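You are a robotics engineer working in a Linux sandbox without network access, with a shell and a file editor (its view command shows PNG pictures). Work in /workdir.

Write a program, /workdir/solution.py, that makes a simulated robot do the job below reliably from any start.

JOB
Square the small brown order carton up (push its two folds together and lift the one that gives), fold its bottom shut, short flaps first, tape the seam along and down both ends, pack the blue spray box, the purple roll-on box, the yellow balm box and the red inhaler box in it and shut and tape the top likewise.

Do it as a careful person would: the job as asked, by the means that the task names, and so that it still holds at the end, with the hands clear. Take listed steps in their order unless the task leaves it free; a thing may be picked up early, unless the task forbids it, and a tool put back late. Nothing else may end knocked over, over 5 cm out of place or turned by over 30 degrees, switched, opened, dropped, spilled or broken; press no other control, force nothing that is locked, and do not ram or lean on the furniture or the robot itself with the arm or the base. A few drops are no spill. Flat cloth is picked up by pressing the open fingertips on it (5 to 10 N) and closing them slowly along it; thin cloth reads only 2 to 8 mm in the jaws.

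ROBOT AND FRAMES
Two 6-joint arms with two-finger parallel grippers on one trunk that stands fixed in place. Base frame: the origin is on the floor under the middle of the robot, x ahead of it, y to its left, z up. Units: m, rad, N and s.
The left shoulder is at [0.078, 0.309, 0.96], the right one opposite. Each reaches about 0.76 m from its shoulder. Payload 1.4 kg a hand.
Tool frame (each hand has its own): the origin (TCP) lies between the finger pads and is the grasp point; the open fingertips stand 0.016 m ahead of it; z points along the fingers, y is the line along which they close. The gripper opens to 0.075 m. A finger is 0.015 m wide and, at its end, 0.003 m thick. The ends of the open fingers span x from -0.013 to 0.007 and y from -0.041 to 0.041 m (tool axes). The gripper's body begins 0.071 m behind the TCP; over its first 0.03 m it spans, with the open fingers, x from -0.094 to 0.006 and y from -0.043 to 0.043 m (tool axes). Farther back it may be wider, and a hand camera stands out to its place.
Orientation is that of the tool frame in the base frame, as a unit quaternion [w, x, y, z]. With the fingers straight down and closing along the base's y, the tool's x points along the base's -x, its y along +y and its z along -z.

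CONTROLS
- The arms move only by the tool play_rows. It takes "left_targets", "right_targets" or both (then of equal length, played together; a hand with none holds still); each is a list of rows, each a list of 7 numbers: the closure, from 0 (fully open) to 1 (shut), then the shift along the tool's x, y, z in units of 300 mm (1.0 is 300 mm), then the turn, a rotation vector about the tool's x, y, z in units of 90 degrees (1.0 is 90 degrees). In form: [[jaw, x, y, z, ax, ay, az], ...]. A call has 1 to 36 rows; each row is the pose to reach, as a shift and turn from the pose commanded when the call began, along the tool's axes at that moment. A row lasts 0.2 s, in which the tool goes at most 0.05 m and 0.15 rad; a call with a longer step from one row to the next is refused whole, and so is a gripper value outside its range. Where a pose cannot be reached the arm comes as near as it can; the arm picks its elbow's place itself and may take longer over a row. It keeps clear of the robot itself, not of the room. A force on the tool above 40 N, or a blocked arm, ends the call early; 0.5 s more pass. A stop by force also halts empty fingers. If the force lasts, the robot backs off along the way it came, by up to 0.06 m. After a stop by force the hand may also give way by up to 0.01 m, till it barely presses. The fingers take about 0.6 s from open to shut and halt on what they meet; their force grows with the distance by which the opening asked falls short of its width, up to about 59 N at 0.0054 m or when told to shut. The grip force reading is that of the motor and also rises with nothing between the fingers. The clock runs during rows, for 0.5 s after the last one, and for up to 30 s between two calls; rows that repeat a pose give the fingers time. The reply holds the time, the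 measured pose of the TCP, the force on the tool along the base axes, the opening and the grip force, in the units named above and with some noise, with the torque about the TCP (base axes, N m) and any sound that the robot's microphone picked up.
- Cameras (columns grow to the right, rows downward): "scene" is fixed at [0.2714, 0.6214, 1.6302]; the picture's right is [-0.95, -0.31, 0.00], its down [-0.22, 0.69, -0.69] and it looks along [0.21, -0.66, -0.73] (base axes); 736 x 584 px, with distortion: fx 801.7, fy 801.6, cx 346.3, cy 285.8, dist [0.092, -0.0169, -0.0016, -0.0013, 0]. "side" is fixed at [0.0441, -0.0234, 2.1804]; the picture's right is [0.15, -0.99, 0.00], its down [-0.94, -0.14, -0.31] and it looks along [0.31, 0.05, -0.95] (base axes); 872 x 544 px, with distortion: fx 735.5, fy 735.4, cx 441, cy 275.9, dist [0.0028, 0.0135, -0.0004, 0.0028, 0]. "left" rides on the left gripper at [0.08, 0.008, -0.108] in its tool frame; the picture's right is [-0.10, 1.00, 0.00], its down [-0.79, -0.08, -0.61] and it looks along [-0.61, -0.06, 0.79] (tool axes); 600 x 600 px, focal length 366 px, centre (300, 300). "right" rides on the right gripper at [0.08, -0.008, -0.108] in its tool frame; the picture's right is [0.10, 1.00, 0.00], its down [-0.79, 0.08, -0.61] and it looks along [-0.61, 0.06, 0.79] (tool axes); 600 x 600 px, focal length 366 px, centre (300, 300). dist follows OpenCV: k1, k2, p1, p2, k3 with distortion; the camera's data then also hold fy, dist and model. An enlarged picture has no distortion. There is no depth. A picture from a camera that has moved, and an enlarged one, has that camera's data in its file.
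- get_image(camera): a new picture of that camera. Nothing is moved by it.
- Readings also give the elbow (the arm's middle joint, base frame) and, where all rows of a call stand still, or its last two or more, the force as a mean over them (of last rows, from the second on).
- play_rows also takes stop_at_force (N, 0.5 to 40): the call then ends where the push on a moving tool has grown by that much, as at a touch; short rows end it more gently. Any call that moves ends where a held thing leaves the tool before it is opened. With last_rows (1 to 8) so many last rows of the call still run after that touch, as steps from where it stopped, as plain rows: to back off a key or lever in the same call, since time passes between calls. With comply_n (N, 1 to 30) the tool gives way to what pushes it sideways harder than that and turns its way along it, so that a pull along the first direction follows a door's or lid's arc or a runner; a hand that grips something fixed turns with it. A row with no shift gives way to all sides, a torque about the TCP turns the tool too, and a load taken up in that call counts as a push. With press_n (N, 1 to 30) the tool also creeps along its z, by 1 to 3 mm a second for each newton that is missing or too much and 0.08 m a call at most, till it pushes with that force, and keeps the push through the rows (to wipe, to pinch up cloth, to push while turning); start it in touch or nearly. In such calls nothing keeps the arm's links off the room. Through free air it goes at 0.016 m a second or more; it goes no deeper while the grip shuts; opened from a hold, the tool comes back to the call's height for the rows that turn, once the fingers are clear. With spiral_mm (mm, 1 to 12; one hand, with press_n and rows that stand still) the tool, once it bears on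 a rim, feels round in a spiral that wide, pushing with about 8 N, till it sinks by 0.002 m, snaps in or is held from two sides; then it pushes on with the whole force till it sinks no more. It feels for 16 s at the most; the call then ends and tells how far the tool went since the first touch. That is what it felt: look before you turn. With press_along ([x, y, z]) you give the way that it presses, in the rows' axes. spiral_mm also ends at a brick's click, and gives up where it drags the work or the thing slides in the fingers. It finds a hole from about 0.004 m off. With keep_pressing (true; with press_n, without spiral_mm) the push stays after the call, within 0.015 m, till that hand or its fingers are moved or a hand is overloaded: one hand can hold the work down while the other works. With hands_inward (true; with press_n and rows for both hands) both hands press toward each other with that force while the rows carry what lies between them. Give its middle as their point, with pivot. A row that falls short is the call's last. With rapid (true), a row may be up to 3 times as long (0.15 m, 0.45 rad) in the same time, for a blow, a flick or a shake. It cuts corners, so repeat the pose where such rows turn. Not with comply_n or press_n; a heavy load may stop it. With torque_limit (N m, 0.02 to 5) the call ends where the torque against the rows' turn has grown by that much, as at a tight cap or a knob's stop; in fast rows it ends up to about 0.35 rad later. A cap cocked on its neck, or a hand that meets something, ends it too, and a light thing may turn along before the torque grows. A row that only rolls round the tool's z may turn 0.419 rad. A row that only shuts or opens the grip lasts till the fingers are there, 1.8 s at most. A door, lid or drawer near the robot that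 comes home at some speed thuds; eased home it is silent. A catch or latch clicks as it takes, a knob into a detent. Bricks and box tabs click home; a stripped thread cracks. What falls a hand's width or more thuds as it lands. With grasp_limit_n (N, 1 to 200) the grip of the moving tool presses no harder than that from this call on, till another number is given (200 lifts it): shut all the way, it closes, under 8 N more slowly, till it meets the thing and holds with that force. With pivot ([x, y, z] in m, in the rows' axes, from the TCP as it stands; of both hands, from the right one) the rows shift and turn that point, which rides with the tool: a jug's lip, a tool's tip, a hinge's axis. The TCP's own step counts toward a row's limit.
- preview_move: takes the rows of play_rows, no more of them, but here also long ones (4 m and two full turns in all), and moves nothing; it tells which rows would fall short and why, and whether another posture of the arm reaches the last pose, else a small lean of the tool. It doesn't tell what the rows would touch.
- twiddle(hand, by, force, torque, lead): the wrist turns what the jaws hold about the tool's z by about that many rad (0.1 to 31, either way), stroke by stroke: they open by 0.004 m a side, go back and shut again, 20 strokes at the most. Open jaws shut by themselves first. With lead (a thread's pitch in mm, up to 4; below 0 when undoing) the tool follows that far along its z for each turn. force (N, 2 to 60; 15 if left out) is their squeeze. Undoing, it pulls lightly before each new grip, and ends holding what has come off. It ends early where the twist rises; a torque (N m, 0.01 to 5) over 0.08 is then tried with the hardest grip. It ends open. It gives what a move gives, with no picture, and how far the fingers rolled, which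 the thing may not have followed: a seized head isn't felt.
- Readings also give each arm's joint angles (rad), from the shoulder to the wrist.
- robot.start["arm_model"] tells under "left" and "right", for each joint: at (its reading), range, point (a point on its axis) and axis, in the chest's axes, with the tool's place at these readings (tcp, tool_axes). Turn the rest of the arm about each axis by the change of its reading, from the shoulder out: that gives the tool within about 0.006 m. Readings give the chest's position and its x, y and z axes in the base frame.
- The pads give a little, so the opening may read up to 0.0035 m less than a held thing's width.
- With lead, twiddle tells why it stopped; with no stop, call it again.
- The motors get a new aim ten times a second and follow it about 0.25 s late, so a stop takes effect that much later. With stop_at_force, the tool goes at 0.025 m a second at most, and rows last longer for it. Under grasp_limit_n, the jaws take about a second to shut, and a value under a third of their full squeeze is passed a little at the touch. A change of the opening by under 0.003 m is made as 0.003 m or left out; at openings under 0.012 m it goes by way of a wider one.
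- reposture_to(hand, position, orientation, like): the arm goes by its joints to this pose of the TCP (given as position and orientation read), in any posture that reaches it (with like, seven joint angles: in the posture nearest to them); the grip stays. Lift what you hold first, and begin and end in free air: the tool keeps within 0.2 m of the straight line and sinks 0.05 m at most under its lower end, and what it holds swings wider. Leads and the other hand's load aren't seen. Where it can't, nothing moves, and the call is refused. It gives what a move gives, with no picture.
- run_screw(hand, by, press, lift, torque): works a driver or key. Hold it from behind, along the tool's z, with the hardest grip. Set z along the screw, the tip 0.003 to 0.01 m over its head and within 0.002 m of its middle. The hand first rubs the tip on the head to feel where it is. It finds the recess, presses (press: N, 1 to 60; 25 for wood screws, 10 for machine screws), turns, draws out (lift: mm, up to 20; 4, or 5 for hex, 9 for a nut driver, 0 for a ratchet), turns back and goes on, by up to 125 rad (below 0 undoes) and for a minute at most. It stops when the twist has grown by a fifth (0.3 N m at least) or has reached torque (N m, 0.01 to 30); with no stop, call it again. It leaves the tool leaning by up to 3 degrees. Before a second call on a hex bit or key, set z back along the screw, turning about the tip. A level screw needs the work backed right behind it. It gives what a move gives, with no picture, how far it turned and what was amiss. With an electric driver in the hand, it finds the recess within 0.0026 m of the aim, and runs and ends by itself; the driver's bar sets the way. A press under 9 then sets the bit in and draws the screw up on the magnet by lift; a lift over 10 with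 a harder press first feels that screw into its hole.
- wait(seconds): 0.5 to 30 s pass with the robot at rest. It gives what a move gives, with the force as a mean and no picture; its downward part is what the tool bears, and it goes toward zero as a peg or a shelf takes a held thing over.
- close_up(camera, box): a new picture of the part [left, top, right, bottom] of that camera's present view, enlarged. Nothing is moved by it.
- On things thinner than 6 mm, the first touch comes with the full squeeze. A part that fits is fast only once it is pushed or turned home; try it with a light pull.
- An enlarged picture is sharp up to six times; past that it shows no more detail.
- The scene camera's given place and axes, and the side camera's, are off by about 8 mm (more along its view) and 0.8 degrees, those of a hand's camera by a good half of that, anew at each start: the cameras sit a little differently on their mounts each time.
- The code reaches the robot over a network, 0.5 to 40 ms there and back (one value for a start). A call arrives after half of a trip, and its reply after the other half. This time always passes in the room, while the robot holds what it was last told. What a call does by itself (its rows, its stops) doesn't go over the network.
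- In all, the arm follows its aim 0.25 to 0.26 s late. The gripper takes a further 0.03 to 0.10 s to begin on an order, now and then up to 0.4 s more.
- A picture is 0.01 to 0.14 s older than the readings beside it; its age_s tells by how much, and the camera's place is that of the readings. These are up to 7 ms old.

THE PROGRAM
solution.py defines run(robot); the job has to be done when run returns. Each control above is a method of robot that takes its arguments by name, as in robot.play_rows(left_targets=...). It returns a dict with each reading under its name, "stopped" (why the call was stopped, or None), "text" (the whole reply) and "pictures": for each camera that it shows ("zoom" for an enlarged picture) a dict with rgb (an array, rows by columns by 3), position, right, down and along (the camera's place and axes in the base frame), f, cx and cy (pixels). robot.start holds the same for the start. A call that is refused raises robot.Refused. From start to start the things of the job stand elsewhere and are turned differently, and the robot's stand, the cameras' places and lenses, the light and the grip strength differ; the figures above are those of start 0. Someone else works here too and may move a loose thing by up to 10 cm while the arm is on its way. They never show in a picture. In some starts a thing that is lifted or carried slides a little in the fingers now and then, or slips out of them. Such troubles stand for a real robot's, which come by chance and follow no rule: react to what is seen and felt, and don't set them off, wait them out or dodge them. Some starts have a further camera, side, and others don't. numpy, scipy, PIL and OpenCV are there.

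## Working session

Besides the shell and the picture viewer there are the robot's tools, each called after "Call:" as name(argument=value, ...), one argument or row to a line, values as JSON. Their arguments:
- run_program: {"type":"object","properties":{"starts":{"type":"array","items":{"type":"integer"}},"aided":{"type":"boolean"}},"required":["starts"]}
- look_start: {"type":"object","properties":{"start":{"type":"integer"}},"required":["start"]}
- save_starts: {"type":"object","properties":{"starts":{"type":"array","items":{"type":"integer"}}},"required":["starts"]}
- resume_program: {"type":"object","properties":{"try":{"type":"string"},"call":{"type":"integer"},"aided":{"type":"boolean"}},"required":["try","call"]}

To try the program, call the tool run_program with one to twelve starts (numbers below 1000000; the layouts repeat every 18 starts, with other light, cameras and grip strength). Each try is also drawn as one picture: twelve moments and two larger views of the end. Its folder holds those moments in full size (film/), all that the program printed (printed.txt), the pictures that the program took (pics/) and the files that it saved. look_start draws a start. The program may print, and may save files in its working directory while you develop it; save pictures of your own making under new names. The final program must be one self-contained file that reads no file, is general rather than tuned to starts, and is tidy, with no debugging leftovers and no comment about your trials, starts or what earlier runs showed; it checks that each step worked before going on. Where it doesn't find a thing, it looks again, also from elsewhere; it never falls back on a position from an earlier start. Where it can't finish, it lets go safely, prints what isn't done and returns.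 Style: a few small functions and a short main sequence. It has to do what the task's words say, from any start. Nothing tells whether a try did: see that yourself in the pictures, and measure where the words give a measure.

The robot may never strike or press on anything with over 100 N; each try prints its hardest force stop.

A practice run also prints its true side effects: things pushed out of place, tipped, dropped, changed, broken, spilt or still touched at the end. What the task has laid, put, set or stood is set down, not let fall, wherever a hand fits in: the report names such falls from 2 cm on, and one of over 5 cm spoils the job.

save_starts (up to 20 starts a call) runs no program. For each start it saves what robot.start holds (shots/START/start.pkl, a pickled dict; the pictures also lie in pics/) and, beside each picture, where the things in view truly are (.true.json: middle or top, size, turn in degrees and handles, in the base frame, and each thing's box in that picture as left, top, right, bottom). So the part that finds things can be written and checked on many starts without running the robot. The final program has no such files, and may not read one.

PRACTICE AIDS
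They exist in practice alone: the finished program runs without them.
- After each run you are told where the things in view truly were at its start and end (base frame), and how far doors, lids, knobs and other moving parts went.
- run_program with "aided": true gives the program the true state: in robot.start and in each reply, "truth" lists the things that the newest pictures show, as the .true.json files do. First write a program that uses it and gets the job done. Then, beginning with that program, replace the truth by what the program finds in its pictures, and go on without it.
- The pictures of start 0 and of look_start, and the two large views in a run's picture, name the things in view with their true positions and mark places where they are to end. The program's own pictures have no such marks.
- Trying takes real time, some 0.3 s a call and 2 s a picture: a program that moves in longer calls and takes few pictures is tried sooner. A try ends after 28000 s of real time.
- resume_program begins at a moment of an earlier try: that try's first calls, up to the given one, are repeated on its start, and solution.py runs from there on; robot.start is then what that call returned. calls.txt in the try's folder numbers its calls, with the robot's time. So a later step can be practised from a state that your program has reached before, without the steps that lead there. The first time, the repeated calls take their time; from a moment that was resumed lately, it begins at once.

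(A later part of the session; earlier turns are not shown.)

```bash
cd /workdir && wc -l src/*.py
```

```text
   150 src/harness.py
   149 src/p1_geometry.py
   402 src/p2_arm.py
   247 src/p3_vision.py
   350 src/p4_things.py
   407 src/p5_boxes.py
   144 src/p6_square.py
   304 src/p7_close.py
   191 src/p8_tape.py
   102 src/p8b_pack.py
    16 src/p9_main.py
  2462 total
```

```bash
cd /workdir && cat src/p1*.py src/p2*.py
```

```text
"""Erects an order carton, tapes its bottom, packs four boxes and tapes its top.

Lengths are in metres, forces in newtons, joint angles in radians and all other angles in
degrees. A pose is a 4 x 4 matrix in the base frame. A shape is a set of blocks, given as
(poses, half sizes).
"""
import contextlib
import functools
import itertools

import cv2
import numpy as np
from scipy.linalg import block_diag
from scipy.spatial.transform import Rotation

X, Y, Z = np.eye(3)
TABLE = 0.74


class Trouble(Exception):
    """A step did not work."""


def check(condition, complaint):
    if not condition:
        raise Trouble(complaint)


# ---------------------------------------------------------------------------- geometry

def unit(v):
    return np.asarray(v, float) / np.linalg.norm(v)


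def wrap(angle, period=360):
    return (angle + period / 2) % period - period / 2


def way(heading):
    return np.stack([np.cos(np.radians(heading)), np.sin(np.radians(heading)), 0 * heading], -1)


def heading_of(v):
    return np.degrees(np.arctan2(v[1], v[0]))


def rotation(vector):
    return cv2.Rodrigues(np.asarray(vector, float))[0]


def rotation_vector(R):
    return Rotation.from_matrix(R[:3, :3]).as_rotvec()


def turn(axis, angle):
    return rotation(unit(axis) * np.radians(angle))


def pose(position, R=np.eye(3)):
    T = np.eye(4)
    T[:3, :3], T[:3, 3] = R, position
    return T


def inverse(T):
    return pose(-T[:3, :3].T @ T[:3, 3], T[:3, :3].T)


def at(T, points):
    return np.asarray(points, float) @ T[:3, :3].T + T[:3, 3]


def shifted(T, shift):
    return pose(T[:3, 3] + shift, T[:3, :3])


def turned(T, axis, angle, about):
    R = turn(axis, angle)
    return pose(about + R @ (T[:3, 3] - about), R @ T[:3, :3])


def nudged(T, x):
    """T shifted by x[:3] and turned by the rotation vector x[3:], in the outer frame's axes."""
    return pose(T[:3, 3] + x[:3], rotation(x[3:6]) @ T[:3, :3])


def difference(A, B):
    """The nudge that leads from A to B."""
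    return np.r_[B[:3, 3] - A[:3, 3], rotation_vector(B[:3, :3] @ A[:3, :3].T)]


def steps_between(A, B, length, angle):
    d = difference(A, B)
    return max(np.linalg.norm(d[:3]) / length, np.degrees(np.linalg.norm(d[3:])) / angle)


def line(A, B, count):
    d = difference(A, B)
    return [nudged(A, d * (k + 1) / count) for k in range(count)]


def pointing(z, y):
    """The rotation whose z axis is z and whose y axis is nearest to y."""
    z = unit(z)
    y = unit(y - z * (y @ z))
    return np.column_stack([np.cross(y, z), y, z])


def facing(heading, pitch, roll=0):
    """A tool that points along heading, pitch below level, with its camera underneath."""
    return turn(Z, heading) @ turn(Y, 90 + pitch) @ turn(Z, roll)


def blocks(*parts):
    """A shape from (pose, size) pairs."""
    return np.array([T for T, _ in parts]), np.array([size for _, size in parts], float) / 2


def moved(shape, T):
    return T @ shape[0], shape[1]


def joined(shapes):
    return tuple(np.concatenate(part) for part in zip(*shapes))


def within(shape, points):
    """Points in the frame of each block."""
    offsets = np.asarray(points)[..., None, :] - shape[0][:, :3, 3]
    return sum(offsets[..., k, None] * shape[0][:, k, :3] for k in range(3))


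def gap_to_shape(balls, shape):
    beyond = np.abs(within(shape, balls[..., :3])) - shape[1]
    distance = np.linalg.norm(np.maximum(beyond, 0), axis=-1) + np.minimum(beyond.max(-1), 0)
    return (distance.min(-1) - balls[..., 3]).min(-1)


def gap_to_balls(balls, others):
    a, b = balls[..., :3], others[..., :3]
    squares = (a * a).sum(-1)[..., None] + (b * b).sum(-1)[..., None, :] - 2 * a @ b.swapaxes(-1, -2)
    return (np.sqrt(np.maximum(squares, 0)) - balls[..., 3:] - others[..., None, :, 3]).min((-1, -2))


def chain(first, last, count):
    """A row of balls, each as x, y, z, radius."""
    return np.linspace(first, last, count)


# ---------------------------------------------------------------------------- the arms

JOINT_LOW = np.array([-2.583, -1.536, 0.035, -1.536, 0.035, -2.059])
JOINT_HIGH = np.array([3.019, 2.059, 3.054, 1.536, 3.106, 2.059])
STIFFNESS = np.array([80, 80, 80, 10, 10, 10])
FRICTION = np.array([0.006, 0.020, 0.017, 0.013, 0.013, 0.013])    # angle by which a joint trails
DROOP = np.array([0, 0.002, 0.004, 0, 0, 0])
BACKLASH = np.radians([0.09, 0.09, 0.03, 0.17, 0.22, 0.25])
JOINT_NOISE = np.radians([0.1, 0.12, 0.12, 0.2, 0.2, 0.2])
CAMERAS = ('left', 'right', 'scene', 'side')
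# how far off may be each arm's joints, foot and camera mount, and then each fixed camera
ERROR_SPREAD = np.r_[np.tile([8, 14, 8, 35, 20, 45, 8, 3, 4, 12, 12, 1, 5, 5, 5, 7, 7, 7], 2),
                     np.tile([9, 9, 9, 14, 14, 14], 2)] / 1000
UPPER_ARM, FOREARM, WRIST = 0.264, np.array([0.245, 0, 0.06]), 0.0741
FLANGE_TO_TOOL = pose([0.1662, 0, -0.044], turn(Y, 90))
OPEN = 0.075
TIP = 0.016 * Z
TRUNK = blocks((pose([0.04, 0, 0.821]), (0.26, 0.88, 0.082)), (pose([-0.03, 0, 1.3]), (0.08, 0.08, 1)),
               (pose([0.06, 0.3, 0.92]), (0.11, 0.11, 0.11)),
               (pose([0.06, -0.3, 0.92]), (0.11, 0.11, 0.11)))
LINK_BALLS = (chain([0, 0, 0.12, 0.042], [0, 0, UPPER_ARM, 0.042], 4),
              chain([0.03, 0, 0.05, 0.04], [0.23, 0, 0.06, 0.034], 7),
              np.array([[0, 0, 0, 0.04], [0.05, 0, 0.03, 0.04], [0.074, 0, 0.07, 0.038]]),
              chain([-0.015, 0, 0, 0.038], [0.015, 0, 0, 0.038], 2))


def hand_balls(opening):
    balls = [chain([-0.044, 0, -0.11, 0.035], [-0.044, 0, -0.14, 0.035], 2),
             chain([0, 0, -0.112, 0.015], [0.06, 0, -0.112, 0.013], 4), [[0.082, 0, -0.112, 0.02]]]
    for side in (-1, 1):
        near, far = side * (opening / 2 + 0.002), side * (opening / 2 + 0.012)
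        balls += [chain([0, near, 0.012, 0.005], [-0.006, far, -0.055, 0.013], 6),
                  chain([-0.016, near, -0.003, 0.006], [-0.082, far, -0.06, 0.013], 5),
                  chain([-0.075, side * 0.028, -0.086, 0.021], [-0.012, side * 0.028, -0.086, 0.021], 3)]
    return np.concatenate(balls)


def tip_at(point, R, offset=TIP):
    """The tool pose that puts the fingertips, or another point of the tool, at point."""
    return pose(point - R @ offset, R)


def hinge(axis, angle, offset):
    T = np.zeros(np.shape(angle) + (4, 4))
    i, j = (axis + 1) % 3, (axis + 2) % 3
    T[..., axis, axis] = T[..., 3, 3] = 1
    T[..., i, i] = T[..., j, j] = np.cos(angle)
    T[..., j, i], T[..., i, j] = np.sin(angle), -np.sin(angle)
    T[..., :3, 3] = offset
    return T


class Arm:
    """An arm's geometry, calibration and present orders. Joints and poses are the true ones."""

    def __init__(self, bot, name):
        self.bot, self.name = bot, name
        self.side = 1 if name == 'right' else -1
        self.shoulder = np.array([0.06, -0.3 * self.side, 0.96])
        self.opening, self.cargo, self.offsets = OPEN, np.zeros((0, 4)), np.zeros(6)
        self.weight = (np.zeros(3), TIP)
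        self.restart()
        self.lens = inverse(self.command) @ View(bot.readings['pictures'][name]).stated
        self.calibrate(np.zeros(18))

    def calibrate(self, errors):
        """Errors of the six joints, of the arm's foot and of the camera's mount."""
        self.aim, self.offsets = self.aim + errors[:6] - self.offsets, errors[:6]
        self.foot, self.mount = self.fixtures(errors)

    def fixtures(self, errors):
        return nudged(pose(self.shoulder), errors[6:12]) @ pose(-self.shoulder), nudged(self.lens, errors[12:])

    def restart(self):
        """Takes the place where the arm is as the one it was told."""
        position, (w, x, y, z) = self.reading('position'), self.reading('orientation')
        self.command = pose(position, Rotation.from_quat([x, y, z, w]).as_matrix())
        self.lead, self.trim, self.push = np.zeros(6), np.zeros(6), (np.zeros(3), TIP)
        self.aim = self.joints

    def confirm(self):
        """Tells the robot that same place outright, since rows only say how to go on from the last one."""
        position, orientation, like = (self.reading(what).tolist() for what in ('position', 'orientation', 'joint angles'))
        with contextlib.suppress(self.bot.robot.Refused):
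            self.bot.readings = self.bot.robot.reposture_to(hand=self.name, position=position, orientation=orientation, like=like)

    def reading(self, what):
        return np.array(self.bot.readings[self.name + '_' + what])

    @property
    def encoders(self):
        return np.delete(self.reading('joint angles'), 2) - BACKLASH * self.lead / FRICTION

    @property
    def joints(self):
        return self.encoders + self.offsets

    @property
    def place(self):
        return self.tool(self.joints)

    @property
    def busy(self):
        return self.push[0].any() or self.weight[0].any()

    @property
    def goal(self):
        return self.tool(self.aim)

    def links(self, q):
        q = np.moveaxis(np.asarray(q), -1, 0)
        upper = hinge(2, self.side * q[0], self.shoulder) @ hinge(1, q[1], 0.02 * X)
        fore = upper @ hinge(1, q[2] - np.pi / 2, UPPER_ARM * Z)
        wrist = fore @ hinge(1, q[3], FOREARM)
        flange = wrist @ hinge(2, self.side * (np.pi / 2 - q[4]), WRIST * X)
        return upper, fore, wrist, flange, flange @ hinge(0, self.side * q[5], 0) @ FLANGE_TO_TOOL

    def tool(self, q):
        return self.foot @ self.links(q)[-1]

    def solve(self, T):
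        """The joints for one pose or many, and how far they are from their limits."""
        F = inverse(self.foot) @ np.asarray(T) @ inverse(FLANGE_TO_TOOL)
        x, y, z = np.moveaxis(F[..., :3, 3] - self.shoulder, -1, 0)
        azimuth = np.arctan2(y, x)
        M = hinge(2, -azimuth, 0) @ F
        pitch, roll = np.arctan2(-M[..., 2, 0], M[..., 0, 0]), np.arctan2(-M[..., 1, 2], M[..., 1, 1])
        out, up = np.hypot(x, y) - 0.02 - WRIST * np.cos(pitch), z + WRIST * np.sin(pitch)
        a, b, span = UPPER_ARM, np.linalg.norm(FOREARM), np.hypot(out, up)
        bend = np.arccos(np.clip((span ** 2 - a * a - b * b) / (2 * a * b), -1, 1))
        lift = np.arctan2(out, up) - np.arctan2(b * np.sin(bend), a + b * np.cos(bend))
        elbow = bend + np.arctan2(FOREARM[2], FOREARM[0])
        q = np.stack([self.side * azimuth, lift, elbow, wrap(pitch - lift - elbow + np.pi / 2, 2 * np.pi),
                      np.pi / 2 - self.side * np.arcsin(np.clip(M[..., 1, 0], -1, 1)), self.side * roll], -1)
        room = np.minimum(q - self.offsets - JOINT_LOW, JOINT_HIGH - q + self.offsets).min(-1)
        return q, np.minimum(room, (a + b - span - 0.003) * 10)

    def jacobian(self, q):
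        T = self.tool(q + np.r_[np.zeros((1, 6)), 1e-5 * np.eye(6)])
        spin = T[1:, :3, :3] @ T[0, :3, :3].T
        return np.c_[T[1:, :3, 3] - T[0, :3, 3], spin[:, [2, 0, 1], [1, 2, 0]]].T / 1e-5

    def balls(self, q, opening=None):
        hand = np.r_[hand_balls(self.opening if opening is None else opening), self.cargo]
        parts = [np.concatenate([local[:, :3] @ F[..., :3, :3].swapaxes(-1, -2) + F[..., None, :3, 3],
                                 np.broadcast_to(local[:, 3:], F.shape[:-2] + (len(local), 1))], -1)
                 for local, F in zip(LINK_BALLS + (hand,), self.foot @ np.array(self.links(q)))]
        return np.concatenate(parts, -2)

    def clearance(self, q, ignore=(), opening=None, alone=False, touch=None):
        """The gap to the nearest thing not named in ignore; the fingers' ends may meet the shape touch."""
        balls = self.balls(q, opening)
        shapes = [shape for name, shape in self.bot.obstacles.items() if name not in ignore]
        gap = gap_to_shape(balls, joined(shapes + [TRUNK]))
        upper_arm = np.stack([balls[..., 0, :] + k * (balls[..., 1, :] - balls[..., 0, :]) for k in range(-2, 3)], -2)
        gap = np.minimum(gap, gap_to_balls(balls[..., 16:, :], upper_arm) - 0.025)
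        if touch is not None:
            gap = np.minimum(gap, gap_to_shape(balls[..., balls.reshape(-1, *balls.shape[-2:])[0, :, 3] > 0.009, :], touch))
        other = self.bot.left if self.side > 0 else self.bot.right
        return gap if alone else np.minimum(gap, gap_to_balls(balls, other.balls(other.joints)))

    def rate(self, options, alone=True, **how):
        """For each series of poses its least gap, or a tenth of its joints' room; 0.02 is plenty."""
        q, room = self.solve(options)
        scores = np.minimum(room.min(1) / 10, 0.02)
        good = np.flatnonzero(scores > 0)
        for part in np.array_split(good, len(good) // 100 + 1) if len(good) else ():
            scores[part] = np.minimum(scores[part], self.clearance(q[part], alone=alone, **how).min(1))
        return scores

    def choose(self, options, costs=0, **how):
        """The series of poses that has enough room and costs least."""
        options = np.array(options)
        scores = self.rate(options, **how)
        best = (np.minimum(scores, 0.012) - costs - (scores < 0)).argmax()
        check(scores[best] >= 0, 'the %s arm has no room for its work' % self.name)
        return options[best]

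    def raised(self, T, height):
        """T lifted, and leaned outward as far as the wrist needs it."""
        T = shifted(T, height * Z)
        axis = np.cross(T[:3, 3] - self.shoulder, Z)
        options = np.array([turned(T, axis, angle, T[:3, 3]) for angle in range(0, 45, 2)])
        return options[np.minimum(self.solve(options)[1], 0.06).argmax()]

    def order(self, q):
        """The pose to command for the joints q, with friction and loads allowed for."""
        self.lead = np.clip(self.lead + 4 * (q - self.aim), -FRICTION, FRICTION)
        self.aim, R, J = q, self.tool(q)[:3, :3], self.jacobian(q)
        wrench = sum(np.r_[force, np.cross(R @ point, force)] for force, point in (self.weight, self.push))
        strain = self.trim + J.T @ wrench / STIFFNESS
        # an order that lies too far beyond the hand for its force would count as a blocked arm
        strain /= max(1, (np.linalg.norm(J[:3] @ strain) - 0.0033 * np.linalg.norm(wrench[:3])) / 0.052)
        told = q - self.offsets + self.lead * (1 + BACKLASH / FRICTION) - DROOP + strain
        told[2] = max(told[2], 0.32)
        return self.links(np.clip(told, JOINT_LOW + 0.005, JOINT_HIGH - 0.005))[-1]

    def correct(self, ignore=()):
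        """Adds what the arm is short of its goal to its orders, except along the ways that it pushes."""
        J = self.jacobian(self.aim)
        miss = J @ (self.aim - self.joints)
        swing = np.cross(miss[3:], self.goal[:3, :3] @ self.push[1])
        for direction in ignore:
            miss[:3] -= ((miss[:3] + swing) @ direction) * direction
        short = np.linalg.solve(J, miss)
        short[np.abs(short) < 0.002] = 0
        back = short * self.lead < 0
        self.trim += np.where(back, 0.4, 0.8) * short
        self.trim *= min(1, 0.05 / max(np.linalg.norm(J[:3] @ self.trim), 1e-9))
        self.lead = np.where(back, np.sign(short) * FRICTION * 0.8, self.lead)
        return np.linalg.norm(miss[:3] + swing)

    def move(self, *poses, **how):
        self.bot.move({self: poses}, **how)

    def move_by(self, shift, **how):
        self.move(shifted(self.goal, shift), **how)

    def settle(self, **how):
        self.bot.settle(self, **how)

    def press(self, force, *poses, point=TIP, **how):
        """Builds up a push on point of the tool, while it goes through the poses."""
        self.bot.move({self: poses}, pushes={self: (force, point)}, **how)

    def bear(self, grip, balls, middle, weight):
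        """Takes on a load; grip is the tool's pose in the frame in which its balls and middle are given."""
        self.grip, self.cargo = grip, np.c_[at(inverse(grip), balls[:, :3]), balls[:, 3]]
        self.weight = (weight * Z, at(inverse(grip), middle))

    def set_jaws(self, opening, **how):
        self.opening = opening
        self.bot.send({self: [self.command]}, **how)

    def travel(self, T, opening=None, ignore=()):
        """Goes to T by a way round all known things."""
        goal, room = self.solve(T)
        check(room > -0.01, 'the %s arm cannot reach a pose' % self.name)
        self.opening = self.opening if opening is None else opening
        self.trim, self.push = np.zeros(6), (np.zeros(3), TIP)
        orders = []
        for q in route(lambda q: self.clearance(q, ignore), self.aim, goal):
            count = int(np.abs(q - self.aim).max() / 0.1) + 1
            orders += [self.order(step) for step in np.linspace(self.aim, q, count + 1)[1:]]
        self.bot.send({self: orders})


def route(clearance, start, goal, margin=0.025):
    """Waypoints in joint space from start to goal, by way of up to two random postures."""
    ends = np.array([start, goal])
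    tight = clearance(ends) - 0.003

    def free(a, b):
        q = np.linspace(a, b, int(np.abs(b - a).max() / 0.04) + 2)
        needed = (tight + 0.06 * np.abs(q[:, None] - ends).max(-1)).min(-1)
        return (clearance(q) > np.minimum(needed, margin)).all()

    def length(*path):
        return np.linalg.norm(np.diff([start, *path, goal], axis=0) * [2, 2, 2, 1, 1, 0.5], axis=1).sum()

    if free(start, goal):
        return [goal]
    random = np.random.default_rng(0)
    for spread in (0.15, 0.25, 0.35, 0.5, 0.5, 0.7):
        vias = start + random.uniform(-0.2, 1.2, (80, 1)).clip(0, 1) * (goal - start)
        vias = np.clip(vias + random.normal(0, spread, vias.shape), JOINT_LOW + 0.15, JOINT_HIGH - 0.15)
        vias = sorted(vias[(clearance(vias) > margin) & (vias[:, 2] > 0.5)], key=length)
        firsts, lasts = [], []
        for q in vias:
            ways = free(start, q), free(q, goal)
            if all(ways):
                return [q, goal]
            firsts += [q] * int(ways[0])
            lasts += [q] * int(ways[1])
        for a, b in sorted(itertools.product(firsts, lasts), key=lambda pair: length(*pair))[:60]:
            if free(a, b):
                return [a, b, goal]
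    raise Trouble('there is no free way for an arm')


class Bot:
    """Both arms, the cameras and what is known of the things around."""

    def __init__(self, robot):
        self.robot, self.readings = robot, robot.start
        self.arms = self.left, self.right = Arm(self, 'left'), Arm(self, 'right')
        self.obstacles, self.places, self.heard = {}, {}, []
        self.errors, self.root = np.zeros(len(ERROR_SPREAD)), np.diag(ERROR_SPREAD)
        self.fixed = {name: View(picture, name) for name, picture in robot.start['pictures'].items()
                      if name in CAMERAS[2:]}
        self.tints, self.flat, self.squeezes = {}, {}, {}
        self.lying, self.upright, self.packed = True, False, []

    def send(self, orders, **options):
        """Plays commanded poses, given as equally long lists by arm."""
        paths = {arm: [arm.command] for arm in orders}
        for poses in zip(*orders.values()):
            count = int(max(steps_between(paths[arm][-1], T, 0.048, 8.3) for arm, T in zip(orders, poses))) + 1
            for arm, T in zip(orders, poses):
                paths[arm] += line(paths[arm][-1], T, count)
        for first in range(1, len(next(iter(paths.values()))), 36):
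            rows = {}
            for arm, path in paths.items():
                local = inverse(arm.command) @ np.array(path[first:first + 36])
                rows[arm.name + '_targets'] = [
                    [1 - arm.opening / OPEN] + (T[:3, 3] / 0.3).tolist()
                    + (rotation_vector(T) / (np.pi / 2)).tolist() for T in local]
                arm.command = path[first:first + 36][-1]
            self.take(self.robot.play_rows(**rows, **options))

    def take(self, reply):
        self.readings = reply
        self.heard += [text for text in reply['text'].splitlines() if text.startswith('heard')]
        if reply['stopped'] or 'out of reach' in reply['text']:
            for arm in self.arms:
                arm.restart()
                arm.confirm()
            raise Trouble('a move ended early: %s' % (reply['stopped'] or 'out of reach'))

    def wait(self, seconds):
        self.take(self.robot.wait(seconds=seconds))

    def move(self, paths, step=0.025, angle=6, pushes=None, opening=None):
        """Moves hands together in straight lines through their poses; pushes grow on the way."""
        legs = max(1, *map(len, paths.values()))
        stops = {arm: ([arm.goal, *poses] + [(arm.goal, *poses)[-1]] * legs)[:legs + 1]
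                 for arm, poses in paths.items()}
        counts = [int(max(steps_between(T[k], T[k + 1], step, angle) for T in stops.values())) + (3 if pushes else 1)
                  for k in range(legs)]
        plans = {arm: arm.solve(sum((line(T[k], T[k + 1], counts[k]) for k in range(legs)), []))
                 for arm, T in stops.items()}
        for arm, (_, room) in plans.items():
            check(room.min() > -0.04, 'the %s arm cannot follow a path' % arm.name)
        orders = {arm: [] for arm in plans}
        for arm, (joints, _) in plans.items():
            force, point = (pushes or {}).get(arm, arm.push)
            arm.opening = arm.opening if opening is None else opening
            for q, present in zip(joints, np.linspace(arm.push[0], force, len(joints) + 1)[1:]):
                arm.push = (present, point)
                orders[arm].append(arm.order(q))
        self.send(orders)

    def settle(self, *arms, ignore=(), rounds=3, tolerance=0.0015):
        for _ in range(rounds):
            before = [(arm.lead, arm.trim.copy()) for arm in arms]
            if max([arm.correct(ignore) for arm in arms]) < tolerance:
                for arm, (lead, trim) in zip(arms, before):
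                    arm.lead, arm.trim = lead, trim
                return
            self.send({arm: [arm.order(arm.aim)] for arm in arms})

    def eye(self, view, errors):
        """Where the camera of a view was, given the errors of arms and cameras."""
        k = CAMERAS.index(view.camera)
        if view.camera in self.fixed:
            whole = self.fixed[view.camera].stated
            return nudged(whole, errors[24 + 6 * k:][:6]) @ inverse(whole) @ view.stated
        arm, own = self.arms[k], errors[18 * k:][:18]
        foot, mount = arm.fixtures(own)
        return foot @ arm.links(view.encoders + own[:6])[-1] @ mount

    def learn(self, shift, covariance):
        """Improves the calibration; both are given in units of its present doubt."""
        self.errors = self.errors + self.root @ shift
        self.root = self.root @ np.linalg.cholesky(covariance)
        for k, arm in enumerate(self.arms):
            arm.calibrate(self.errors[18 * k:][:18])
        for view in self.fixed.values():
            view.place = self.eye(view, self.errors)

    def view(self, picture, camera):
        view, k = View(picture, camera, self.tints.get(camera, 1)), CAMERAS.index(camera)
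        view.encoders = self.arms[k].encoders if k < 2 else None
        view.place = self.eye(view, self.errors)
        view.rates = np.column_stack([difference(view.place, self.eye(view, self.errors + step)) / 1e-5
                                      for step in 1e-5 * np.eye(len(self.errors))])
        shake = view.rates[:, 18 * k:][:, :6] * JOINT_NOISE if k < 2 else np.zeros((6, 6))
        view.noise = np.linalg.cholesky(shake @ shake.T + 0.0004 ** 2 * np.eye(6))
        balls = np.concatenate([arm.balls(arm.joints)[:-len(arm.cargo) or None] for arm in self.arms])
        view.blockers = np.c_[at(inverse(view.place), balls[:, :3]), balls[:, 3]]
        return view

    def look(self, arm):
        return self.view(self.robot.get_image(camera=arm.name)['pictures'][arm.name], arm.name)

    def look_fixed(self, target=None, radius=0.2):
        """Views of the fixed cameras, enlarged around target if there is one."""
        views = []
        for name, whole in self.fixed.items():
            if target is None:
                picture = self.robot.get_image(camera=name)['pictures'][name]
            else:
                size = np.array(whole.rgb.shape[1::-1])
                reach = radius * whole.focus[0] / np.linalg.norm(whole.place[:3, 3] - target)
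                half = size / 2 * np.clip(2 * reach / size[1], 1 / 6, 0.99)
                middle = np.clip(whole.project(target), half, size - half)
                box = np.r_[middle - half, middle + half].astype(int).tolist()
                picture = self.robot.close_up(camera=name, box=box)['pictures']['zoom']
            views.append(self.view(picture, name))
        return views
```

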